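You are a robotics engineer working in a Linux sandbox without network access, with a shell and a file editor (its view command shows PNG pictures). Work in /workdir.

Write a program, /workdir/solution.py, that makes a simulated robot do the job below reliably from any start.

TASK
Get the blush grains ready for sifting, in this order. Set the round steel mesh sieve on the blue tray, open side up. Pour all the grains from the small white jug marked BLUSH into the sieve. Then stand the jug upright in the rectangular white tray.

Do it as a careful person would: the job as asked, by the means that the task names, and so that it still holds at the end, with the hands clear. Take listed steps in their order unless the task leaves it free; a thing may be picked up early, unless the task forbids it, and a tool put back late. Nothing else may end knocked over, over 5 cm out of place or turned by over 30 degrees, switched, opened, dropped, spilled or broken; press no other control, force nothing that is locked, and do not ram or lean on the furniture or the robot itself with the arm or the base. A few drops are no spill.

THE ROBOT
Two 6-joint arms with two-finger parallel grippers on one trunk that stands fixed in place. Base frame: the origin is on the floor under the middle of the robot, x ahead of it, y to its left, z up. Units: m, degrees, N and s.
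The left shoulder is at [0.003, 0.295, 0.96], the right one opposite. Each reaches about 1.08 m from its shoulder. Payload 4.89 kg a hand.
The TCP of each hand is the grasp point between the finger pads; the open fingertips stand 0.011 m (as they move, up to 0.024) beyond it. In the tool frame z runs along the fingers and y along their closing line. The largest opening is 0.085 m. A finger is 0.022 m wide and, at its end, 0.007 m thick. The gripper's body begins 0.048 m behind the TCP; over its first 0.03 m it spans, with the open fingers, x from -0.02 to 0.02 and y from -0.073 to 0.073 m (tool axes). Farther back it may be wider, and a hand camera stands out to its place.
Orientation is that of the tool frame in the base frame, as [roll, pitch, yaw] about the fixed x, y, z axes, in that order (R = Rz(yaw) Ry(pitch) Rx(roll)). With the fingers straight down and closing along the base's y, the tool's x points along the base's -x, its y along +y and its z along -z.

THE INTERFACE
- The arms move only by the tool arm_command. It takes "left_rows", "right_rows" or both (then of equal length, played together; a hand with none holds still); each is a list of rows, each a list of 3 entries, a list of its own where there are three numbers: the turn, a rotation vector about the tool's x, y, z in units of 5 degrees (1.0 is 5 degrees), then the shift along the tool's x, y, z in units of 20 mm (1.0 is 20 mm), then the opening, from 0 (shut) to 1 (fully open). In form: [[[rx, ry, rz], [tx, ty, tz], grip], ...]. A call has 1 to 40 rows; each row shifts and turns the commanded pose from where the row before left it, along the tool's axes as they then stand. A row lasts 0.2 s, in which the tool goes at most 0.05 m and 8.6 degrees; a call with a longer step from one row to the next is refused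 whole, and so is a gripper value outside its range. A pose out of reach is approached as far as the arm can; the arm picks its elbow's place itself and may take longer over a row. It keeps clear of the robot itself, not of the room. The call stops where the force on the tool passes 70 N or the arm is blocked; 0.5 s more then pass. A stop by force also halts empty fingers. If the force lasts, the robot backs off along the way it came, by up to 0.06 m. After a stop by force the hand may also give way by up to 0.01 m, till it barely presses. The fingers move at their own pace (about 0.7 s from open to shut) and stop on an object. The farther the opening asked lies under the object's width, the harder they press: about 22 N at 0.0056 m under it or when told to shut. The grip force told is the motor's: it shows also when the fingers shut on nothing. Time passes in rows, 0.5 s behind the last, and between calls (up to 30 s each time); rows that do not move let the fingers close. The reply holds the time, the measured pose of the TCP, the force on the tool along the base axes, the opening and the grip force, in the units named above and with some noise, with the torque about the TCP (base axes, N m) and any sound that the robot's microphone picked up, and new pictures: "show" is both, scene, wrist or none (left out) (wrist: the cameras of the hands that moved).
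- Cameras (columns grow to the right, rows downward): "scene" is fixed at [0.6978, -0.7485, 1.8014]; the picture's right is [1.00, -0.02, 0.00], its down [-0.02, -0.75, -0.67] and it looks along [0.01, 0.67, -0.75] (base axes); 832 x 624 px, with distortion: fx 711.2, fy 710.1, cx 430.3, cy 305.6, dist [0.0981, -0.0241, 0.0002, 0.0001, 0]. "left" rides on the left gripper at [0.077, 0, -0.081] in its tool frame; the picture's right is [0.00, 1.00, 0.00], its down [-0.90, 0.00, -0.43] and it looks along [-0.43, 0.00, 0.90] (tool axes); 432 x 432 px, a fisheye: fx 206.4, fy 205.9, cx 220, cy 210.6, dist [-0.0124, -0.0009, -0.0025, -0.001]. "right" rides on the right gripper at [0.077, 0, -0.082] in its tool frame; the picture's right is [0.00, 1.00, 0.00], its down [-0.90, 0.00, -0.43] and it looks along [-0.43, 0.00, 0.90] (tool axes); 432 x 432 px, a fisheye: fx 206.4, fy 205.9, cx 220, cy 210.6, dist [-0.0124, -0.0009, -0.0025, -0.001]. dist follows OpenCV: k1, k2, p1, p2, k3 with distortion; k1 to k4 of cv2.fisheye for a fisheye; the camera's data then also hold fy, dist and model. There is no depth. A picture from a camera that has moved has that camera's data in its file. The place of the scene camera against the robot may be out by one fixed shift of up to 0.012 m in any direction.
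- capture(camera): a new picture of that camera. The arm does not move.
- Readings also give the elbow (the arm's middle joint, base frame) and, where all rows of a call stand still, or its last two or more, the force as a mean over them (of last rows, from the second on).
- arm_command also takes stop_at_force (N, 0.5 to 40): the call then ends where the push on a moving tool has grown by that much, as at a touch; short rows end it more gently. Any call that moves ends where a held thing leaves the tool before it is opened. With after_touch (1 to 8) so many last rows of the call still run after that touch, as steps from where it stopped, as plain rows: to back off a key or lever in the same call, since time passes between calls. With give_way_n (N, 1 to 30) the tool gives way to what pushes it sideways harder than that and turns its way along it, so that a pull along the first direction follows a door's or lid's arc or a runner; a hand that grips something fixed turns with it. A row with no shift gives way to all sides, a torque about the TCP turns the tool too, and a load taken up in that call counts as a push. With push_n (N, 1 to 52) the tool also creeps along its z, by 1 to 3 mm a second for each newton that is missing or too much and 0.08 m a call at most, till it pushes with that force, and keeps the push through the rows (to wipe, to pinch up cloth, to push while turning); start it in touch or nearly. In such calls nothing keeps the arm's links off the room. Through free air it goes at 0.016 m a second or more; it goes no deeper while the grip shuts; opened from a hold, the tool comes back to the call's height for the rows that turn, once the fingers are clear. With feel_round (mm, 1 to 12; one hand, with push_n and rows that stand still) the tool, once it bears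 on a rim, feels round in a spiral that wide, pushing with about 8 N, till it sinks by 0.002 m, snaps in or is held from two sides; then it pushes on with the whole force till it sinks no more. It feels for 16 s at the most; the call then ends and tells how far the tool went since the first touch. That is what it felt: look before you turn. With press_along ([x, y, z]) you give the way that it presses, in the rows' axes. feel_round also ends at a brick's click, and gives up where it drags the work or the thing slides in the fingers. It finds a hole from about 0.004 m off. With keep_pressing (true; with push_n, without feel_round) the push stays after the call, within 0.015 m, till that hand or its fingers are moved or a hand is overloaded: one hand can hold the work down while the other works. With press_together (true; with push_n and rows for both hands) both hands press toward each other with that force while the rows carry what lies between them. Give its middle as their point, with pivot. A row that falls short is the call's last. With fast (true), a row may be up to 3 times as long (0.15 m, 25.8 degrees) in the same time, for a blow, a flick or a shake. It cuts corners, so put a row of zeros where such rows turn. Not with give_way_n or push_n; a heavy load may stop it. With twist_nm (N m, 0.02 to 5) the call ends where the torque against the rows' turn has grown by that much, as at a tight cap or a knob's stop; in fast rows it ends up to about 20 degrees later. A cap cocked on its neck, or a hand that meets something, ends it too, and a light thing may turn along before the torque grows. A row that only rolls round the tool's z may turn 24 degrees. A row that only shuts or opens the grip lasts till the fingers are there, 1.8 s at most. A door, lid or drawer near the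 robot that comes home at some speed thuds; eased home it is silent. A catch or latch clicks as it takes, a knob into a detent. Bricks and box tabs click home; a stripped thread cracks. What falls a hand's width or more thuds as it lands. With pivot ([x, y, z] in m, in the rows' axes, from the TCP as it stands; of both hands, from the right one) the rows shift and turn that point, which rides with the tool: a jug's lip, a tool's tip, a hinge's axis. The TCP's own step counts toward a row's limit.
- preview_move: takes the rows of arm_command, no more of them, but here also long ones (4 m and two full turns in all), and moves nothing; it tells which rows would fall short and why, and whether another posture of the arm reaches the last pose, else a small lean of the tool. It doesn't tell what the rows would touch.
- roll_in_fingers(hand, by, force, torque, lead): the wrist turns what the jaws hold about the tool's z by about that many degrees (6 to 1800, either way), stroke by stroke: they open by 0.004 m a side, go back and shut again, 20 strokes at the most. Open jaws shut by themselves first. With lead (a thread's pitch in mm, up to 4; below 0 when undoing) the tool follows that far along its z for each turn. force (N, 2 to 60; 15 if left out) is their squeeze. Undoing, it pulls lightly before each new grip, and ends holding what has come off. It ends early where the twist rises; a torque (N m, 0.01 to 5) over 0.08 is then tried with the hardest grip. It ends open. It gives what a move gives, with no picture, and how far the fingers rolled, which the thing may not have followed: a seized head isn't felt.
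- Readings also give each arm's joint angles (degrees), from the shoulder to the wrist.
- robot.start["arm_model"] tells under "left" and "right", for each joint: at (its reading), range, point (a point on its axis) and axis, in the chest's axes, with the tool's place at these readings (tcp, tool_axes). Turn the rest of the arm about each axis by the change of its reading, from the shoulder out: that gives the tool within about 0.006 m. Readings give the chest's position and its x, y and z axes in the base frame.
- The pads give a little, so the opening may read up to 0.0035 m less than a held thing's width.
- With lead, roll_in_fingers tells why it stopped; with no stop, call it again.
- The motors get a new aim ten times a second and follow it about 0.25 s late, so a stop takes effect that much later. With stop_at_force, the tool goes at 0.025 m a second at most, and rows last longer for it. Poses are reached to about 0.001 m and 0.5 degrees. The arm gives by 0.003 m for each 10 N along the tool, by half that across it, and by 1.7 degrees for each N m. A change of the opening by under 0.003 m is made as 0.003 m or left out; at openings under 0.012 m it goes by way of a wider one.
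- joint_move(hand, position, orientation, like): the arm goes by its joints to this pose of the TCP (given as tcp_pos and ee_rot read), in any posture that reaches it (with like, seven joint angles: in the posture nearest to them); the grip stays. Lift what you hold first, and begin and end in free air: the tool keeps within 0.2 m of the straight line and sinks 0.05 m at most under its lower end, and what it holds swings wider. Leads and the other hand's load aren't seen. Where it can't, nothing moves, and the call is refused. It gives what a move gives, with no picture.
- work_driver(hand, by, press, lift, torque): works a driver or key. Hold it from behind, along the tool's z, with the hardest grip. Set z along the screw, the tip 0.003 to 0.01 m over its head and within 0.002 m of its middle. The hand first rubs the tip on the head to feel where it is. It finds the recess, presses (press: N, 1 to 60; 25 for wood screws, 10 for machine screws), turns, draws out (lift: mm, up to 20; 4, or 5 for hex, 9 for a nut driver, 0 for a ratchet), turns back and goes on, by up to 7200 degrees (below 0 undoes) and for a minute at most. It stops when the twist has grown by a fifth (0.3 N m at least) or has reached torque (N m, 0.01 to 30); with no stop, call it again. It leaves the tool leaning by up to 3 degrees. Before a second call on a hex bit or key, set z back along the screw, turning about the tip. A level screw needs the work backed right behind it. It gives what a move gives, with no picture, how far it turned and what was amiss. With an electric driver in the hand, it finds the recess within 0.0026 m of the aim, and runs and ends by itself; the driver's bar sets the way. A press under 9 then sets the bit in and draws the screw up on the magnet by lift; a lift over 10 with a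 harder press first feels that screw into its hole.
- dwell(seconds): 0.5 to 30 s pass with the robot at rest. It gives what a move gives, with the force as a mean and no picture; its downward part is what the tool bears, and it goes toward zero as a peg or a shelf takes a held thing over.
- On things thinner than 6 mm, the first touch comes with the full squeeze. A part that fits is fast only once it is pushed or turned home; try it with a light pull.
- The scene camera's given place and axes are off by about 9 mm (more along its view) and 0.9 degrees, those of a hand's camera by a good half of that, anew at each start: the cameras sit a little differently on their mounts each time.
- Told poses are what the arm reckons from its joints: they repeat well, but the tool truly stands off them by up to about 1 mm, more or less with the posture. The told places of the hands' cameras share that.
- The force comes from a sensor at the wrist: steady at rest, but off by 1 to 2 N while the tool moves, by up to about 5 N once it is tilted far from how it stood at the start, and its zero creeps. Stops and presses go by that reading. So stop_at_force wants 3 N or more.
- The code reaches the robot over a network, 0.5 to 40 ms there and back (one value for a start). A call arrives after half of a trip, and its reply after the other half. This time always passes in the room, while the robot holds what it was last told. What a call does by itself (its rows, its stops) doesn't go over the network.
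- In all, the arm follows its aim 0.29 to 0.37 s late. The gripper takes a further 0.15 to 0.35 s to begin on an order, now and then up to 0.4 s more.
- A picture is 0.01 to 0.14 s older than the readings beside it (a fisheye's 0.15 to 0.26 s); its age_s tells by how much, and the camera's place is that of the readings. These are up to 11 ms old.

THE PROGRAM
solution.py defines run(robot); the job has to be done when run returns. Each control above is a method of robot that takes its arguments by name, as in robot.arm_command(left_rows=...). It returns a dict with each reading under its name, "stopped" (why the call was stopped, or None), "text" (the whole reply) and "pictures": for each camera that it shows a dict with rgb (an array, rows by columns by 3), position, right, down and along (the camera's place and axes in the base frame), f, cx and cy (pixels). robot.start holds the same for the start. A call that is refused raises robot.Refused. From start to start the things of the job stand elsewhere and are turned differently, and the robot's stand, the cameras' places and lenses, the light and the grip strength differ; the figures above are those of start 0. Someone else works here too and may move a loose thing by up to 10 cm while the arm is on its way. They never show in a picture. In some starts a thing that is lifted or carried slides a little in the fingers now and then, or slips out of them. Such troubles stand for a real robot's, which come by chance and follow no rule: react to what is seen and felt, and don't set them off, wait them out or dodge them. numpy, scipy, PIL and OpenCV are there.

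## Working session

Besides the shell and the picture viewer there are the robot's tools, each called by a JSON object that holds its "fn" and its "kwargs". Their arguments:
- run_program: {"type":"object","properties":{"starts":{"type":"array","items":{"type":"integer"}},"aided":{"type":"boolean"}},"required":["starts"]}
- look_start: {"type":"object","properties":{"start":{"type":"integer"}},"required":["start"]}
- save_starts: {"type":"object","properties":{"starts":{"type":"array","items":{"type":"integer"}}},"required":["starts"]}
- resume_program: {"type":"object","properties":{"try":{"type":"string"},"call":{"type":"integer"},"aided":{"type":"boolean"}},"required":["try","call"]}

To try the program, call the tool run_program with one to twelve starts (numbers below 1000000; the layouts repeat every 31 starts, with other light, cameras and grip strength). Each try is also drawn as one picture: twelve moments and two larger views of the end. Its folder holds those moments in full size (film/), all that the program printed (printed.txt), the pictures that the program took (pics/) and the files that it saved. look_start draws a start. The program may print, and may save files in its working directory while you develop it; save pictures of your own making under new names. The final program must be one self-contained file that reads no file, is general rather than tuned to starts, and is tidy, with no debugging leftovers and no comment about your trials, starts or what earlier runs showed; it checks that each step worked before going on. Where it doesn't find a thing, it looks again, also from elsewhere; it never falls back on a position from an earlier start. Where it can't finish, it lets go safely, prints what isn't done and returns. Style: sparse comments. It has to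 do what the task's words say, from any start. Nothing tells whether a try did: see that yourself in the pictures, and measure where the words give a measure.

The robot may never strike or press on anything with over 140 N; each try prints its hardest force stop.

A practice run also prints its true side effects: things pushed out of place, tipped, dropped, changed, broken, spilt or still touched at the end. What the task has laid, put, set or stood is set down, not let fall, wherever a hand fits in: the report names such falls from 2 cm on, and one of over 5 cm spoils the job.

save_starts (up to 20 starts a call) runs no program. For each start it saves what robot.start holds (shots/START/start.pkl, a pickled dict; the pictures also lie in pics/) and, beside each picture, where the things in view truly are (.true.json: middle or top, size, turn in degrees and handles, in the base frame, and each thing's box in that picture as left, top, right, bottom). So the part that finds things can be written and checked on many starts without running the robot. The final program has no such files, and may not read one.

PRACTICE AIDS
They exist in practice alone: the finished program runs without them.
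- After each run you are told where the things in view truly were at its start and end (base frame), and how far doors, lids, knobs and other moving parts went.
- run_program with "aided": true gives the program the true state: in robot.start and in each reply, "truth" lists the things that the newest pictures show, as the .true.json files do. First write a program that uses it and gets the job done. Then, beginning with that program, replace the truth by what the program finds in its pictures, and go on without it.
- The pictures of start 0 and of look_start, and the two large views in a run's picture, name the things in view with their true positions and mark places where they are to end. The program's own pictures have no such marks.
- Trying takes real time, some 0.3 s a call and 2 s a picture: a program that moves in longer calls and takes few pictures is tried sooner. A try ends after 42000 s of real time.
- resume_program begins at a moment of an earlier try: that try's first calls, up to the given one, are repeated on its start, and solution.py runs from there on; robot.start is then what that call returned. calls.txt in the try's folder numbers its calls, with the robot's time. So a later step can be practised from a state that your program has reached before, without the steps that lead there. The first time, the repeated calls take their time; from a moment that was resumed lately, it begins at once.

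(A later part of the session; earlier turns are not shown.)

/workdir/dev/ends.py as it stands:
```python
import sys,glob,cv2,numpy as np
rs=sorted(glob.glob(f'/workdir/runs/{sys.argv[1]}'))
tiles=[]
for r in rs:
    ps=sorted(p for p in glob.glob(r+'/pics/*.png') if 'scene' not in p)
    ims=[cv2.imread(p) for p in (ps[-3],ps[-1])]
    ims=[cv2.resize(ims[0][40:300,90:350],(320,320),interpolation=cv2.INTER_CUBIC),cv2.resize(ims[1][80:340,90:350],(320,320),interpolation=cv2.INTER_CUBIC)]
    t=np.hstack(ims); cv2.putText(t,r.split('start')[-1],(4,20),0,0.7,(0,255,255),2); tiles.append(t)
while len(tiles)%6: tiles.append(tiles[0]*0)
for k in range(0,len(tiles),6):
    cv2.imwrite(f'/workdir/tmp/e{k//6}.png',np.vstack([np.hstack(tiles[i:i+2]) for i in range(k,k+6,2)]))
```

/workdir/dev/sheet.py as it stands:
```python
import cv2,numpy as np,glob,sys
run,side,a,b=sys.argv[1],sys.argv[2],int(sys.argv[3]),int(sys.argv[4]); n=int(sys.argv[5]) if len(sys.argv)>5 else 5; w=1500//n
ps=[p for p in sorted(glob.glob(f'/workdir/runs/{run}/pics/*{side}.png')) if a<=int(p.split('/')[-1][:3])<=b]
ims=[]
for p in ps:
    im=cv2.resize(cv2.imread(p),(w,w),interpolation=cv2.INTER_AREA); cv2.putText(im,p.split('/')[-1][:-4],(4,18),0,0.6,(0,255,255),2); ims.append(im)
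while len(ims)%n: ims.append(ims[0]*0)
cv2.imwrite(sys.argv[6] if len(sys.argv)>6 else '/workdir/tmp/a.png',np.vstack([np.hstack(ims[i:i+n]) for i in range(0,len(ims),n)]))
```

{"fn": "run_program", "kwargs": {"starts": [1108,1109,1110,1111,1112,1113,1114,1115,1116,1117,1118,1119]}}

```text
start 1108: the program ran to its end; ended at 164 s after 61 calls; force stops 0; side effects: none; picture: runs/045_start1108/film.png
truly, at the start (base frame, m): test sieve middle [0.816, -0.363, 0.905], turned 7.0 degrees; catch tray middle [0.637, -0.084, 0.905], turned 83.0 degrees; blush jug middle [0.657, 0.281, 0.92], turned 171.0 degrees; tray middle [0.972, 0.051, 0.9], turned -126.0 degrees
truly, at the end (base frame, m): test sieve middle [0.641, -0.085, 0.955], turned 9.0 degrees; catch tray middle [0.637, -0.084, 0.905], turned 83.0 degrees; blush jug middle [0.971, 0.052, 0.924], turned -1.0 degrees; tray middle [0.972, 0.051, 0.9], turned -126.0 degrees; beaker middle [0.578, 0.42, 0.925], turned -172.0 degrees; weighing dish middle [0.62, 0.61, 0.89], turned 180.0 degrees; bench brush middle [0.749, -0.55, 0.919], turned -175.0 degrees
truly, parts that move: stirrer plate stir dial turns from 0 (shut) to 180 (open) degrees: 0 at the start, 0 to 0 on the way, 0 at the end; stirrer plate heat dial turns from 270 (shut) to 0 (open) degrees: 270 at the start, 270 to 270 on the way, 270 at the end; lab balance side door slides from 0 (shut) to 108 (open) mm: 0 at the start, 0 to 0 on the way, 0 at the end; lab balance tare button slides from 0 (shut) to 2 (open) mm: -0 at the start, -0 to -0 on the way, -0 at the end
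Done.

start 1109: the program ran to its end; ended at 167 s after 60 calls; force stops 0; side effects: none; picture: runs/045_start1109/film.png
truly, at the start (base frame, m): test sieve middle [0.6, -0.308, 0.905], turned -175.0 degrees; catch tray middle [0.619, -0.013, 0.905], turned 31.0 degrees; blush jug middle [0.591, 0.264, 0.92], turned 75.0 degrees; tray middle [0.994, 0.148, 0.9], turned -177.0 degrees; beaker middle [0.64, 0.418, 0.925], turned -172.0 degrees; bench brush middle [0.749, -0.5, 0.919], turned -175.0 degrees
truly, at the end (base frame, m): test sieve middle [0.62, -0.012, 0.955], turned 177.0 degrees; catch tray middle [0.619, -0.013, 0.905], turned 31.0 degrees; blush jug middle [0.991, 0.147, 0.924], turned -20.0 degrees; tray middle [0.994, 0.148, 0.9], turned -177.0 degrees; beaker middle [0.64, 0.418, 0.925], turned -172.0 degrees; bench brush middle [0.749, -0.5, 0.919], turned -175.0 degrees
truly, parts that move: stirrer plate stir dial turns from 0 (shut) to 180 (open) degrees: 0 at the start, 0 to 0 on the way, 0 at the end; stirrer plate heat dial turns from 270 (shut) to 0 (open) degrees: 270 at the start, 270 to 270 on the way, 270 at the end; lab balance side door slides from 0 (shut) to 108 (open) mm: 0 at the start, 0 to 0 on the way, 0 at the end
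Done.

start 1110: the program ran to its end; ended at 155 s after 60 calls; force stops 0; side effects: none; picture: runs/045_start1110/film.png
truly, at the start (base frame, m): test sieve middle [0.71, -0.244, 0.905], turned -74.0 degrees; catch tray middle [0.675, 0.038, 0.905], turned 94.0 degrees; blush jug middle [0.7, 0.36, 0.92], turned 86.0 degrees; tray middle [0.967, 0.038, 0.9], turned 156.0 degrees
truly, at the end (base frame, m): test sieve middle [0.674, 0.038, 0.955], turned -75.0 degrees; catch tray middle [0.675, 0.038, 0.905], turned 94.0 degrees; blush jug middle [0.963, 0.039, 0.924], turned -26.0 degrees; tray middle [0.967, 0.038, 0.9], turned 156.0 degrees; beaker middle [0.595, 0.47, 0.925], turned -171.0 degrees
truly, parts that move: stirrer plate stir dial turns from 0 (shut) to 180 (open) degrees: 0 at the start, 0 to 0 on the way, 0 at the end; stirrer plate heat dial turns from 270 (shut) to 0 (open) degrees: 270 at the start, 270 to 270 on the way, 270 at the end
Done.

start 1111: the program ran to its end; ended at 166 s after 60 calls; force stops 0; side effects: none; picture: runs/045_start1111/film.png
truly, at the start (base frame, m): test sieve middle [0.639, -0.265, 0.905], turned 53.0 degrees; catch tray middle [0.745, 0.037, 0.905], turned -85.0 degrees; blush jug middle [0.72, 0.245, 0.92], turned -38.0 degrees; tray middle [1.0, 0.135, 0.9], turned -127.0 degrees; bench brush middle [0.749, -0.45, 0.919], turned -175.0 degrees
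truly, at the end (base frame, m): test sieve middle [0.744, 0.035, 0.955], turned 61.0 degrees; catch tray middle [0.745, 0.037, 0.905], turned -85.0 degrees; blush jug middle [0.999, 0.134, 0.924], turned 3.0 degrees; tray middle [1.0, 0.135, 0.9], turned -127.0 degrees; beaker middle [0.688, 0.52, 0.925], turned -172.0 degrees; bench brush middle [0.749, -0.45, 0.919], turned -175.0 degrees; weighing dish middle [0.62, 0.71, 0.89], turned 180.0 degrees
truly, parts that move: stirrer plate stir dial turns from 0 (shut) to 180 (open) degrees: 0 at the start, 0 to 0 on the way, 0 at the end; stirrer plate heat dial turns from 270 (shut) to 0 (open) degrees: 270 at the start, 270 to 270 on the way, 270 at the end
Done.

start 1112: the program ran to its end; ended at 160 s after 60 calls; force stops 0; side effects: none; picture: runs/045_start1112/film.png
truly, at the start (base frame, m): test sieve middle [0.728, -0.246, 0.905], turned -175.0 degrees; catch tray middle [0.661, 0.017, 0.905], turned 44.0 degrees; blush jug middle [0.738, 0.307, 0.92], turned 4.0 degrees; tray middle [0.937, 0.224, 0.9], turned 80.0 degrees
truly, at the end (base frame, m): test sieve middle [0.66, 0.017, 0.955], turned -179.0 degrees; catch tray middle [0.661, 0.017, 0.905], turned 44.0 degrees; blush jug middle [0.937, 0.222, 0.924], turned -38.0 degrees; tray middle [0.937, 0.224, 0.9], turned 80.0 degrees; beaker middle [0.592, 0.47, 0.925], turned -172.0 degrees; weighing dish middle [0.62, 0.66, 0.89], turned 180.0 degrees; bench brush middle [0.749, -0.5, 0.919], turned -175.0 degrees
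truly, parts that move: stirrer plate stir dial turns from 0 (shut) to 180 (open) degrees: 0 at the start, 0 to 0 on the way, 0 at the end; stirrer plate heat dial turns from 270 (shut) to 0 (open) degrees: 270 at the start, 270 to 270 on the way, 270 at the end; lab balance side door slides from 0 (shut) to 108 (open) mm: 0 at the start, 0 to 0 on the way, 0 at the end
Done.

start 1113: the program ran to its end; ended at 154 s after 57 calls; force stops 0; side effects: none; picture: runs/045_start1113/film.png
truly, at the start (base frame, m): test sieve middle [0.824, -0.283, 0.905], turned 7.0 degrees; catch tray middle [0.775, -0.013, 0.905], turned 106.0 degrees; blush jug middle [0.644, 0.235, 0.92], turned 132.0 degrees; tray middle [1.002, -0.027, 0.9], turned 105.0 degrees; beaker middle [0.64, 0.402, 0.925], turned -171.0 degrees
truly, at the end (base frame, m): test sieve middle [0.774, -0.013, 0.955], turned 4.0 degrees; catch tray middle [0.775, -0.013, 0.905], turned 105.0 degrees; blush jug middle [1.001, -0.028, 0.924], turned 43.0 degrees; tray middle [1.002, -0.027, 0.9], turned 105.0 degrees; beaker middle [0.64, 0.402, 0.925], turned -171.0 degrees; weighing dish middle [0.62, 0.66, 0.89], turned -180.0 degrees; bench brush middle [0.75, -0.5, 0.919], turned -175.0 degrees
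truly, parts that move: stirrer plate stir dial turns from 0 (shut) to 180 (open) degrees: 0 at the start, 0 to 0 on the way, 0 at the end; stirrer plate heat dial turns from 270 (shut) to 0 (open) degrees: 270 at the start, 270 to 270 on the way, 270 at the end; lab balance side door slides from 0 (shut) to 108 (open) mm: 0 at the start, 0 to 0 on the way, 0 at the end
Done.

start 1114: the program ran to its end; ended at 157 s after 59 calls; force stops 0; side effects: none; picture: runs/045_start1114/film.png
truly, at the start (base frame, m): test sieve middle [0.643, -0.195, 0.905], turned -18.0 degrees; catch tray middle [0.925, -0.019, 0.905], turned 148.0 degrees; blush jug middle [0.597, 0.266, 0.92], turned 82.0 degrees; tray middle [0.965, 0.253, 0.9], turned -92.0 degrees; beaker middle [0.64, 0.534, 0.925], turned -171.0 degrees
truly, at the end (base frame, m): test sieve middle [0.926, -0.018, 0.955], turned -25.0 degrees; catch tray middle [0.925, -0.019, 0.905], turned 148.0 degrees; blush jug middle [0.962, 0.254, 0.924], turned -30.0 degrees; tray middle [0.965, 0.253, 0.9], turned -92.0 degrees; beaker middle [0.64, 0.534, 0.925], turned -171.0 degrees; weighing dish middle [0.62, 0.66, 0.89], turned -180.0 degrees; bench brush middle [0.75, -0.5, 0.919], turned -175.0 degrees
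truly, parts that move: stirrer plate stir dial turns from 0 (shut) to 180 (open) degrees: 0 at the start, 0 to 0 on the way, 0 at the end; stirrer plate heat dial turns from 270 (shut) to 0 (open) degrees: 270 at the start, 270 to 270 on the way, 270 at the end; lab balance side door slides from 0 (shut) to 108 (open) mm: 0 at the start, 0 to 0 on the way, 0 at the end
Done.

start 1115: the program ran to its end; ended at 165 s after 59 calls; force stops 0; side effects: none; picture: runs/045_start1115/film.png
truly, at the start (base frame, m): test sieve middle [0.67, -0.352, 0.905], turned 93.0 degrees; catch tray middle [0.76, -0.03, 0.905], turned -23.0 degrees; blush jug middle [0.592, 0.299, 0.92], turned 71.0 degrees; tray middle [1.064, 0.145, 0.9], turned -146.0 degrees
truly, at the end (base frame, m): test sieve middle [0.76, -0.033, 0.955], turned 90.0 degrees; catch tray middle [0.76, -0.03, 0.905], turned -23.0 degrees; blush jug middle [1.061, 0.145, 0.924], turned -21.0 degrees; tray middle [1.064, 0.145, 0.9], turned -146.0 degrees; weighing dish middle [0.62, 0.61, 0.89], turned 180.0 degrees; bench brush middle [0.749, -0.55, 0.919], turned -175.0 degrees; beaker middle [0.691, 0.42, 0.925], turned -172.0 degrees
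truly, parts that move: stirrer plate stir dial turns from 0 (shut) to 180 (open) degrees: 0 at the start, 0 to 0 on the way, 0 at the end; stirrer plate heat dial turns from 270 (shut) to 0 (open) degrees: 270 at the start, 270 to 270 on the way, 270 at the end; lab balance side door slides from 0 (shut) to 108 (open) mm: 0 at the start, 0 to 0 on the way, 0 at the end; lab balance tare button slides from 0 (shut) to 2 (open) mm: -0 at the start, -0 to -0 on the way, -0 at the end
Done.

start 1116: the program ran to its end; ended at 172 s after 60 calls; force stops 0; side effects: none; picture: runs/045_start1116/film.png
truly, at the start (base frame, m): test sieve middle [0.753, -0.254, 0.905], turned 154.0 degrees; catch tray middle [0.795, 0.034, 0.905], turned 128.0 degrees; blush jug middle [0.613, 0.241, 0.92], turned -20.0 degrees; tray middle [1.069, 0.236, 0.9], turned 67.0 degrees
truly, at the end (base frame, m): test sieve middle [0.792, 0.036, 0.955], turned 147.0 degrees; catch tray middle [0.795, 0.034, 0.905], turned 128.0 degrees; blush jug middle [1.066, 0.235, 0.924], turned 9.0 degrees; tray middle [1.069, 0.236, 0.9], turned 67.0 degrees; bench brush middle [0.749, -0.45, 0.919], turned -175.0 degrees; weighing dish middle [0.62, 0.71, 0.89], turned 180.0 degrees
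truly, parts that move: stirrer plate stir dial turns from 0 (shut) to 180 (open) degrees: 0 at the start, 0 to 0 on the way, 0 at the end; stirrer plate heat dial turns from 270 (shut) to 0 (open) degrees: 270 at the start, 270 to 270 on the way, 270 at the end
Done.

start 1117: the program ran to its end; ended at 165 s after 60 calls; force stops 0; side effects: none; picture: runs/045_start1117/film.png
truly, at the start (base frame, m): test sieve middle [0.782, -0.341, 0.905], turned 42.0 degrees; catch tray middle [0.736, -0.039, 0.905], turned 0.0 degrees; blush jug middle [0.582, 0.268, 0.92], turned 70.0 degrees; tray middle [1.062, 0.203, 0.9], turned 2.0 degrees
truly, at the end (base frame, m): test sieve middle [0.738, -0.039, 0.955], turned 53.0 degrees; catch tray middle [0.736, -0.039, 0.905], turned 0.0 degrees; blush jug middle [1.059, 0.204, 0.924], turned -17.0 degrees; tray middle [1.062, 0.203, 0.9], turned 2.0 degrees; beaker middle [0.582, 0.42, 0.925], turned -171.0 degrees; weighing dish middle [0.62, 0.61, 0.89], turned -180.0 degrees; bench brush middle [0.75, -0.55, 0.919], turned -175.0 degrees
truly, parts that move: stirrer plate stir dial turns from 0 (shut) to 180 (open) degrees: 0 at the start, 0 to 0 on the way, 0 at the end; stirrer plate heat dial turns from 270 (shut) to 0 (open) degrees: 270 at the start, 270 to 270 on the way, 270 at the end; lab balance side door slides from 0 (shut) to 108 (open) mm: 0 at the start, 0 to 0 on the way, 0 at the end; lab balance tare button slides from 0 (shut) to 2 (open) mm: -0 at the start, -0 to -0 on the way, -0 at the end
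Done.

start 1118: the program ran to its end; ended at 188 s after 76 calls; force stops 0; side effects: none; picture: runs/045_start1118/film.png
truly, at the start (base frame, m): test sieve middle [0.643, -0.299, 0.905], turned -75.0 degrees; catch tray middle [0.721, 0.01, 0.905], turned 135.0 degrees; blush jug middle [0.849, 0.294, 0.92], turned -172.0 degrees; tray middle [1.055, 0.098, 0.9], turned 83.0 degrees; bench brush middle [0.749, -0.5, 0.919], turned -175.0 degrees
truly, at the end (base frame, m): test sieve middle [0.722, 0.009, 0.955], turned -73.0 degrees; catch tray middle [0.721, 0.01, 0.905], turned 135.0 degrees; blush jug middle [1.055, 0.098, 0.924], turned -31.0 degrees; tray middle [1.055, 0.098, 0.9], turned 83.0 degrees; weighing dish middle [0.62, 0.66, 0.89], turned 180.0 degrees; bench brush middle [0.749, -0.5, 0.919], turned -175.0 degrees; beaker middle [0.723, 0.47, 0.925], turned -172.0 degrees
truly, parts that move: stirrer plate stir dial turns from 0 (shut) to 180 (open) degrees: 0 at the start, 0 to 0 on the way, 0 at the end; stirrer plate heat dial turns from 270 (shut) to 0 (open) degrees: 270 at the start, 270 to 270 on the way, 270 at the end; lab balance side door slides from 0 (shut) to 108 (open) mm: 0 at the start, 0 to 0 on the way, 0 at the end
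Done.

start 1119: the program ran to its end; ended at 165 s after 59 calls; force stops 0; side effects: none; picture: runs/045_start1119/film.png
truly, at the start (base frame, m): test sieve middle [0.743, -0.399, 0.905], turned -88.0 degrees; catch tray middle [0.605, -0.127, 0.905], turned -156.0 degrees; blush jug middle [0.83, 0.263, 0.92], turned 21.0 degrees; tray middle [1.024, -0.059, 0.9], turned 106.0 degrees; bench brush middle [0.75, -0.55, 0.919], turned -175.0 degrees
truly, at the end (base frame, m): test sieve middle [0.602, -0.126, 0.955], turned -85.0 degrees; catch tray middle [0.605, -0.127, 0.905], turned -156.0 degrees; blush jug middle [1.022, -0.06, 0.924], turned 41.0 degrees; tray middle [1.024, -0.059, 0.9], turned 106.0 degrees; weighing dish middle [0.62, 0.61, 0.89], turned -180.0 degrees; bench brush middle [0.75, -0.55, 0.919], turned -175.0 degrees
truly, parts that move: stirrer plate stir dial turns from 0 (shut) to 180 (open) degrees: 0 at the start, 0 to 0 on the way, 0 at the end; stirrer plate heat dial turns from 270 (shut) to 0 (open) degrees: 270 at the start, 270 to 270 on the way, 270 at the end; lab balance side door slides from 0 (shut) to 108 (open) mm: 0 at the start, 0 to 0 on the way, 0 at the end; lab balance tare button slides from 0 (shut) to 2 (open) mm: -0 at the start, -0 to -0 on the way, -0 at the end
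Done.
```

```bash
cd /workdir; python3 dev/ends.py '045*'; ls -la tmp/e?.png
```

```text
-rw-r--r-- 1 agent agent 1860267 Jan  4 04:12 tmp/e0.png
-rw-r--r-- 1 agent agent 1756405 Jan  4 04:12 tmp/e1.png
```

View /workdir/tmp/e0.png

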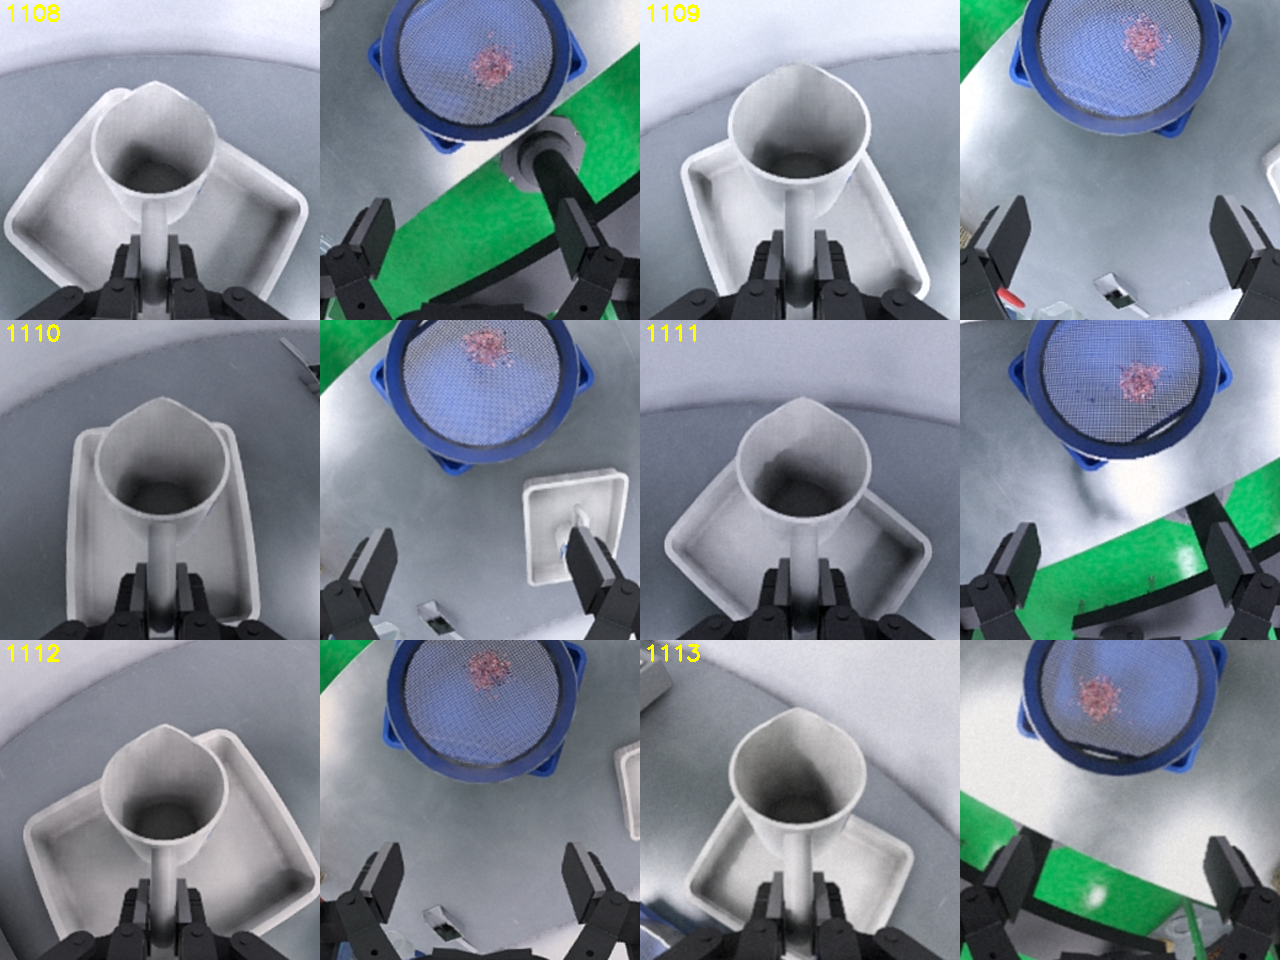

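View /workdir/tmp/e1.png

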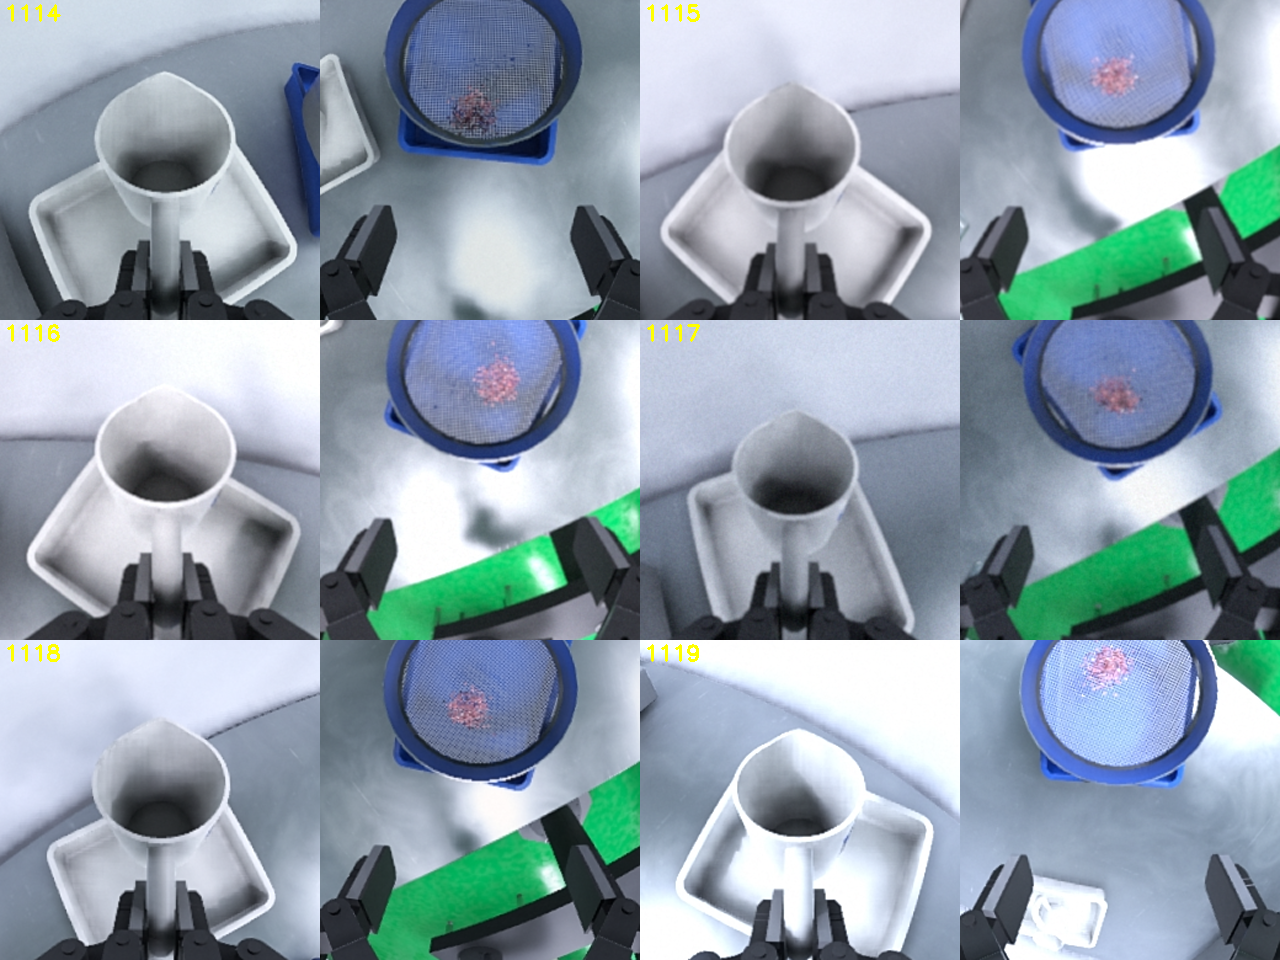

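{"fn": "run_program", "kwargs": {"starts": [1120,1121,1122,1123,1124,1125,1126,1127,1128,1129,1130,1131]}}

```text
start 1120: the program ran to its end; ended at 166 s after 60 calls; force stops 0; side effects: none; picture: runs/046_start1120/film.png
truly, at the start (base frame, m): test sieve middle [0.889, -0.156, 0.905], turned -92.0 degrees; catch tray middle [0.6, 0.093, 0.905], turned -110.0 degrees; blush jug middle [0.614, 0.375, 0.92], turned 145.0 degrees; tray middle [0.954, 0.1, 0.9], turned -178.0 degrees; beaker middle [0.64, 0.515, 0.925], turned -171.0 degrees
truly, at the end (base frame, m): test sieve middle [0.598, 0.094, 0.955], turned -88.0 degrees; catch tray middle [0.6, 0.093, 0.905], turned -110.0 degrees; blush jug middle [0.953, 0.1, 0.924], turned -24.0 degrees; tray middle [0.954, 0.1, 0.9], turned -178.0 degrees; beaker middle [0.64, 0.515, 0.925], turned -171.0 degrees; weighing dish middle [0.62, 0.66, 0.89], turned -180.0 degrees; bench brush middle [0.75, -0.5, 0.919], turned -175.0 degrees
truly, parts that move: stirrer plate stir dial turns from 0 (shut) to 180 (open) degrees: 0 at the start, 0 to 0 on the way, 0 at the end; stirrer plate heat dial turns from 270 (shut) to 0 (open) degrees: 270 at the start, 270 to 270 on the way, 270 at the end; lab balance side door slides from 0 (shut) to 108 (open) mm: 0 at the start, 0 to 0 on the way, 0 at the end
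Done.

start 1121: the program ran to its end; ended at 283 s after 130 calls; force stops 0; side effects: none; picture: runs/046_start1121/film.png
truly, at the start (base frame, m): test sieve middle [0.655, -0.313, 0.905], turned 104.0 degrees; catch tray middle [0.689, 0.007, 0.905], turned 115.0 degrees; blush jug middle [0.628, 0.289, 0.92], turned -86.0 degrees; tray middle [0.965, 0.217, 0.9], turned 180.0 degrees; beaker middle [0.593, 0.42, 0.925], turned -172.0 degrees
truly, at the end (base frame, m): test sieve middle [0.69, 0.005, 0.955], turned 111.0 degrees; catch tray middle [0.689, 0.007, 0.905], turned 115.0 degrees; blush jug middle [0.964, 0.218, 0.924], turned -18.0 degrees; tray middle [0.965, 0.217, 0.9], turned 180.0 degrees; beaker middle [0.593, 0.42, 0.925], turned -172.0 degrees; weighing dish middle [0.67, 0.61, 0.89], turned 180.0 degrees
truly, parts that move: stirrer plate stir dial turns from 0 (shut) to 180 (open) degrees: 0 at the start, 0 to 0 on the way, 0 at the end; stirrer plate heat dial turns from 270 (shut) to 0 (open) degrees: 270 at the start, 270 to 270 on the way, 270 at the end; lab balance side door slides from 0 (shut) to 108 (open) mm: 0 at the start, 0 to 0 on the way, 0 at the end; lab balance tare button slides from 0 (shut) to 2 (open) mm: -0 at the start, -0 to -0 on the way, -0 at the end
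Trouble: the jug doesn't come to rest in its place
Done.

start 1122: the program ran to its end; ended at 208 s after 76 calls; force stops 0; side effects: none; picture: runs/046_start1122/film.png
truly, at the start (base frame, m): test sieve middle [0.753, -0.287, 0.905], turned 58.0 degrees; catch tray middle [0.77, 0.042, 0.905], turned -90.0 degrees; blush jug middle [0.62, 0.115, 0.92], turned 109.0 degrees; tray middle [1.006, 0.151, 0.9], turned 131.0 degrees
truly, at the end (base frame, m): test sieve middle [0.768, 0.041, 0.955], turned 56.0 degrees; catch tray middle [0.77, 0.042, 0.905], turned -90.0 degrees; blush jug middle [1.006, 0.151, 0.924], turned -20.0 degrees; tray middle [1.006, 0.151, 0.9], turned 131.0 degrees; beaker middle [0.69, 0.522, 0.925], turned -172.0 degrees
truly, parts that move: stirrer plate stir dial turns from 0 (shut) to 180 (open) degrees: 0 at the start, 0 to 0 on the way, 0 at the end; stirrer plate heat dial turns from 270 (shut) to 0 (open) degrees: 270 at the start, 270 to 270 on the way, 270 at the end
Done.

start 1123: the program ran to its end; ended at 574 s after 195 calls; force stops 0; side effects: none; picture: runs/046_start1123/film.png
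truly, at the start (base frame, m): test sieve middle [0.731, -0.206, 0.905], turned -140.0 degrees; catch tray middle [0.65, 0.118, 0.905], turned -47.0 degrees; blush jug middle [0.662, 0.412, 0.92], turned -107.0 degrees; tray middle [1.071, 0.243, 0.9], turned -3.0 degrees
truly, at the end (base frame, m): test sieve middle [0.648, 0.118, 0.955], turned -146.0 degrees; catch tray middle [0.65, 0.117, 0.905], turned -47.0 degrees; blush jug middle [1.068, 0.244, 0.924], turned -15.0 degrees; tray middle [1.071, 0.243, 0.9], turned -3.0 degrees; beaker middle [0.64, 0.554, 0.925], turned -172.0 degrees; bench brush middle [0.749, -0.45, 0.919], turned -175.0 degrees
truly, parts that move: stirrer plate stir dial turns from 0 (shut) to 180 (open) degrees: 0 at the start, 0 to 0 on the way, 0 at the end; stirrer plate heat dial turns from 270 (shut) to 0 (open) degrees: 270 at the start, 270 to 270 on the way, 270 at the end
Trouble: the left arm stopped in row 13 (left hand): the held thing left the tool; the commanded pose is now the measured one
Trouble: the left arm stopped in row 12 (left hand): the held thing left the tool; the commanded pose is now the measured one
Trouble: neither hand can move the jug
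Trouble: neither hand can move the jug
Done.

start 1124: the program ran to its end; ended at 305 s after 105 calls; force stops 0; side effects: none; picture: runs/046_start1124/film.png
truly, at the start (base frame, m): test sieve middle [0.697, -0.248, 0.905], turned 116.0 degrees; catch tray middle [0.636, 0.014, 0.905], turned 179.0 degrees; blush jug middle [0.617, 0.397, 0.92], turned -161.0 degrees; tray middle [0.995, 0.304, 0.9], turned -146.0 degrees; beaker middle [0.616, 0.52, 0.925], turned -172.0 degrees
truly, at the end (base frame, m): test sieve middle [0.632, 0.012, 0.955], turned 122.0 degrees; catch tray middle [0.636, 0.014, 0.905], turned 179.0 degrees; blush jug middle [0.993, 0.305, 0.924], turned -12.0 degrees; tray middle [0.995, 0.304, 0.9], turned -146.0 degrees; beaker middle [0.616, 0.52, 0.925], turned -172.0 degrees
truly, parts that move: stirrer plate stir dial turns from 0 (shut) to 180 (open) degrees: 0 at the start, 0 to 0 on the way, 0 at the end; stirrer plate heat dial turns from 270 (shut) to 0 (open) degrees: 270 at the start, 270 to 270 on the way, 270 at the end
Trouble: the right arm stopped in row 7 (right hand): the held thing left the tool; the commanded pose is now the measured one
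Trouble: the right arm stopped in row 8 (right hand): the held thing left the tool; the commanded pose is now the measured one
Done.

start 1125: the program ran to its end; ended at 184 s after 62 calls; force stops 0; side effects: none; picture: runs/046_start1125/film.png
truly, at the start (base frame, m): test sieve middle [0.727, -0.265, 0.905], turned 70.0 degrees; catch tray middle [0.698, 0.023, 0.905], turned 120.0 degrees; blush jug middle [0.62, 0.413, 0.92], turned -21.0 degrees; tray middle [1.055, 0.126, 0.9], turned 105.0 degrees; bench brush middle [0.749, -0.45, 0.919], turned -175.0 degrees
truly, at the end (base frame, m): test sieve middle [0.695, 0.02, 0.955], turned 67.0 degrees; catch tray middle [0.698, 0.023, 0.905], turned 120.0 degrees; blush jug middle [1.052, 0.127, 0.924], turned -22.0 degrees; tray middle [1.055, 0.126, 0.9], turned 105.0 degrees; bench brush middle [0.749, -0.45, 0.919], turned -175.0 degrees; weighing dish middle [0.62, 0.71, 0.89], turned 180.0 degrees
truly, parts that move: stirrer plate stir dial turns from 0 (shut) to 180 (open) degrees: 0 at the start, 0 to 0 on the way, 0 at the end; stirrer plate heat dial turns from 270 (shut) to 0 (open) degrees: 270 at the start, 270 to 270 on the way, 270 at the end
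Done.

start 1126: the program ran to its end; ended at 150 s after 57 calls; force stops 0; side effects: none; picture: runs/046_start1126/film.png
truly, at the start (base frame, m): test sieve middle [0.665, -0.195, 0.905], turned 70.0 degrees; catch tray middle [0.673, 0.04, 0.905], turned -178.0 degrees; blush jug middle [0.667, 0.208, 0.92], turned -94.0 degrees; tray middle [0.915, 0.156, 0.9], turned 63.0 degrees
truly, at the end (base frame, m): test sieve middle [0.674, 0.04, 0.955], turned 68.0 degrees; catch tray middle [0.673, 0.04, 0.905], turned -178.0 degrees; blush jug middle [0.915, 0.157, 0.924], turned -52.0 degrees; tray middle [0.915, 0.156, 0.9], turned 63.0 degrees; beaker middle [0.601, 0.47, 0.925], turned -172.0 degrees; weighing dish middle [0.67, 0.66, 0.89], turned 180.0 degrees
truly, parts that move: stirrer plate stir dial turns from 0 (shut) to 180 (open) degrees: 0 at the start, 0 to 0 on the way, 0 at the end; stirrer plate heat dial turns from 270 (shut) to 0 (open) degrees: 270 at the start, 270 to 270 on the way, 270 at the end
Done.

start 1127: the program ran to its end; ended at 162 s after 58 calls; force stops 0; side effects: none; picture: runs/046_start1127/film.png
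truly, at the start (base frame, m): test sieve middle [0.689, -0.314, 0.905], turned -138.0 degrees; catch tray middle [0.649, 0.035, 0.905], turned 96.0 degrees; blush jug middle [0.714, 0.308, 0.92], turned -28.0 degrees; tray middle [1.08, 0.154, 0.9], turned -25.0 degrees
truly, at the end (base frame, m): test sieve middle [0.647, 0.034, 0.955], turned -133.0 degrees; catch tray middle [0.649, 0.035, 0.905], turned 96.0 degrees; blush jug middle [1.078, 0.155, 0.924], turned -21.0 degrees; tray middle [1.08, 0.154, 0.9], turned -25.0 degrees; beaker middle [0.596, 0.47, 0.925], turned -171.0 degrees
truly, parts that move: stirrer plate stir dial turns from 0 (shut) to 180 (open) degrees: 0 at the start, 0 to 0 on the way, 0 at the end; stirrer plate heat dial turns from 270 (shut) to 0 (open) degrees: 270 at the start, 270 to 270 on the way, 270 at the end
Done.

start 1128: the program ran to its end; ended at 156 s after 58 calls; force stops 0; side effects: none; picture: runs/046_start1128/film.png
truly, at the start (base frame, m): test sieve middle [0.672, -0.391, 0.905], turned -10.0 degrees; catch tray middle [0.75, -0.082, 0.905], turned -152.0 degrees; blush jug middle [0.714, 0.301, 0.92], turned 90.0 degrees; tray middle [1.006, 0.065, 0.9], turned 97.0 degrees
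truly, at the end (base frame, m): test sieve middle [0.749, -0.082, 0.955], turned -11.0 degrees; catch tray middle [0.75, -0.082, 0.905], turned -152.0 degrees; blush jug middle [1.005, 0.065, 0.924], turned -26.0 degrees; tray middle [1.006, 0.065, 0.9], turned 97.0 degrees; beaker middle [0.564, 0.42, 0.925], turned -172.0 degrees; weighing dish middle [0.62, 0.61, 0.89], turned 180.0 degrees; bench brush middle [0.749, -0.55, 0.919], turned -175.0 degrees
truly, parts that move: stirrer plate stir dial turns from 0 (shut) to 180 (open) degrees: 0 at the start, 0 to 0 on the way, 0 at the end; stirrer plate heat dial turns from 270 (shut) to 0 (open) degrees: 270 at the start, 270 to 270 on the way, 270 at the end; lab balance side door slides from 0 (shut) to 108 (open) mm: 0 at the start, 0 to 0 on the way, 0 at the end; lab balance tare button slides from 0 (shut) to 2 (open) mm: -0 at the start, -0 to -0 on the way, -0 at the end
Done.

start 1129: the program ran to its end; ended at 165 s after 62 calls; force stops 0; side effects: none; picture: runs/046_start1129/film.png
truly, at the start (base frame, m): test sieve middle [0.69, -0.206, 0.905], turned 165.0 degrees; catch tray middle [0.597, 0.095, 0.905], turned 95.0 degrees; blush jug middle [0.627, 0.318, 0.92], turned -84.0 degrees; tray middle [0.891, 0.165, 0.9], turned 117.0 degrees
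truly, at the end (base frame, m): test sieve middle [0.596, 0.096, 0.955], turned 161.0 degrees; catch tray middle [0.597, 0.095, 0.905], turned 95.0 degrees; blush jug middle [0.89, 0.165, 0.924], turned -21.0 degrees; tray middle [0.891, 0.165, 0.9], turned 117.0 degrees; beaker middle [0.559, 0.52, 0.925], turned -171.0 degrees; bench brush middle [0.75, -0.45, 0.919], turned -175.0 degrees; weighing dish middle [0.62, 0.71, 0.89], turned -180.0 degrees
truly, parts that move: stirrer plate stir dial turns from 0 (shut) to 180 (open) degrees: 0 at the start, 0 to 0 on the way, 0 at the end; stirrer plate heat dial turns from 270 (shut) to 0 (open) degrees: 270 at the start, 270 to 270 on the way, 270 at the end
Done.

start 1130: the program ran to its end; ended at 156 s after 58 calls; force stops 0; side effects: none; picture: runs/046_start1130/film.png
truly, at the start (base frame, m): test sieve middle [0.779, -0.306, 0.905], turned 87.0 degrees; catch tray middle [0.655, -0.049, 0.905], turned -73.0 degrees; blush jug middle [0.667, 0.185, 0.92], turned -94.0 degrees; tray middle [0.969, 0.225, 0.9], turned -94.0 degrees
truly, at the end (base frame, m): test sieve middle [0.655, -0.05, 0.955], turned 82.0 degrees; catch tray middle [0.655, -0.049, 0.905], turned -73.0 degrees; blush jug middle [0.968, 0.226, 0.924], turned -32.0 degrees; tray middle [0.969, 0.225, 0.9], turned -94.0 degrees; beaker middle [0.69, 0.409, 0.925], turned -172.0 degrees; weighing dish middle [0.67, 0.66, 0.89], turned 180.0 degrees
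truly, parts that move: stirrer plate stir dial turns from 0 (shut) to 180 (open) degrees: 0 at the start, 0 to 0 on the way, 0 at the end; stirrer plate heat dial turns from 270 (shut) to 0 (open) degrees: 270 at the start, 270 to 270 on the way, 270 at the end
Done.

start 1131: the program ran to its end; ended at 156 s after 59 calls; force stops 0; side effects: none; picture: runs/046_start1131/film.png
truly, at the start (base frame, m): test sieve middle [0.664, -0.326, 0.905], turned 75.0 degrees; catch tray middle [0.78, -0.035, 0.905], turned -100.0 degrees; blush jug middle [0.67, 0.284, 0.92], turned 17.0 degrees; tray middle [1.042, 0.083, 0.9], turned -171.0 degrees
truly, at the end (base frame, m): test sieve middle [0.778, -0.033, 0.955], turned 84.0 degrees; catch tray middle [0.78, -0.035, 0.905], turned -100.0 degrees; blush jug middle [1.04, 0.083, 0.924], turned -24.0 degrees; tray middle [1.042, 0.083, 0.9], turned -171.0 degrees; weighing dish middle [0.62, 0.66, 0.89], turned -180.0 degrees; bench brush middle [0.75, -0.5, 0.919], turned -175.0 degrees
truly, parts that move: stirrer plate stir dial turns from 0 (shut) to 180 (open) degrees: 0 at the start, 0 to 0 on the way, 0 at the end; stirrer plate heat dial turns from 270 (shut) to 0 (open) degrees: 270 at the start, 270 to 270 on the way, 270 at the end; lab balance side door slides from 0 (shut) to 108 (open) mm: 0 at the start, 0 to 0 on the way, 0 at the end
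Done.
```

```bash
cd /workdir; md5sum solution.py old/final_candidate5.py; python3 dev/ends.py '046*'; python3 dev/sheet.py 046_start1123 left 45 260 7; cat runs/046_start1121/calls.txt | tr '\n' ';'
```

```text
61d4cf4d06be64d60c328b05e9babbed  solution.py
61d4cf4d06be64d60c328b05e9babbed  old/final_candidate5.py
1 3.0 s arm_command;2 5.8 s arm_command;3 5.8 s capture;4 8.9 s arm_command;5 8.9 s capture;6 15.3 s arm_command;7 15.3 s capture;8 21.6 s arm_command;9 26.0 s arm_command;10 26.0 s capture;11 29.0 s arm_command;12 29.0 s capture;13 35.4 s arm_command;14 35.4 s capture;15 55.8 s arm_command;16 61.0 s arm_command;17 61.1 s capture;18 63.6 s arm_command;19 66.6 s arm_command;20 68.2 s arm_command;21 68.2 s capture;22 70.6 s arm_command;23 70.7 s capture;24 74.9 s arm_command;25 74.9 s capture;26 76.4 s arm_command;27 78.8 s arm_command;28 79.8 s dwell;29 81.4 s arm_command;30 83.2 s arm_command;31 83.2 s capture;32 89.5 s arm_command;33 93.8 s arm_command;34 93.8 s capture;35 95.2 s arm_command;36 98.2 s arm_command;37 100.4 s arm_command;38 100.4 s capture;39 102.3 s arm_command;40 102.3 s capture;41 106.8 s arm_command;42 106.8 s capture;43 108.5 s arm_command;44 109.7 s arm_command;45 109.7 s capture;46 111.2 s arm_command;47 111.3 s capture;48 112.9 s arm_command;49 114.1 s arm_command;50 114.1 s capture;51 115.7 s arm_command;52 115.7 s capture;53 117.4 s arm_command;54 118.6 s arm_command;55 118.6 s capture;56 120.2 s arm_command;57 120.2 s capture;58 121.9 s arm_command;59 123.1 s arm_command;60 123.1 s capture;61 125.3 s dwell;62 125.3 s capture;63 126.8 s arm_command;64 126.8 s capture;65 128.4 s arm_command;66 129.6 s arm_command;67 129.6 s capture;68 131.1 s arm_command;69 131.1 s capture;70 132.7 s arm_command;71 133.9 s arm_command;72 133.9 s capture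;73 135.3 s arm_command;74 135.4 s capture;75 137.0 s arm_command;76 138.2 s arm_command;77 138.2 s capture;78 139.7 s arm_command;79 139.7 s capture;80 141.3 s arm_command;81 142.5 s arm_command;82 142.5 s capture;83 144.3 s arm_command;84 145.3 s dwell;85 146.7 s arm_command;86 148.5 s arm_command;87 150.3 s arm_command;88 151.5 s arm_command;89 158.1 s arm_command;90 158.1 s capture;91 160.9 s arm_command;92 160.9 s capture;93 167.2 s arm_command;94 167.3 s capture;95 173.6 s arm_command;96 178.0 s arm_command;97 178.0 s capture;98 180.8 s arm_command;99 180.8 s capture;100 187.2 s arm_command;101 187.2 s capture;102 204.7 s arm_command;103 211.5 s arm_command;104 211.5 s capture;105 212.9 s arm_command;106 215.9 s arm_command;107 217.5 s arm_command;108 217.6 s capture;109 220.9 s arm_command;110 220.9 s capture;111 226.8 s arm_command;112 232.4 s arm_command;113 232.5 s capture;114 234.1 s arm_command;115 241.7 s arm_command;116 244.2 s dwell;117 248.6 s arm_command;118 248.7 s capture;119 254.1 s arm_command;120 258.9 s arm_command;121 258.9 s capture;122 260.4 s arm_command;123 263.1 s arm_command;124 264.1 s dwell;125 265.7 s arm_command;126 267.5 s arm_command;127 267.5 s capture;128 277.0 s arm_command;129 277.0 s capture;130 283.4 s arm_command;
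```

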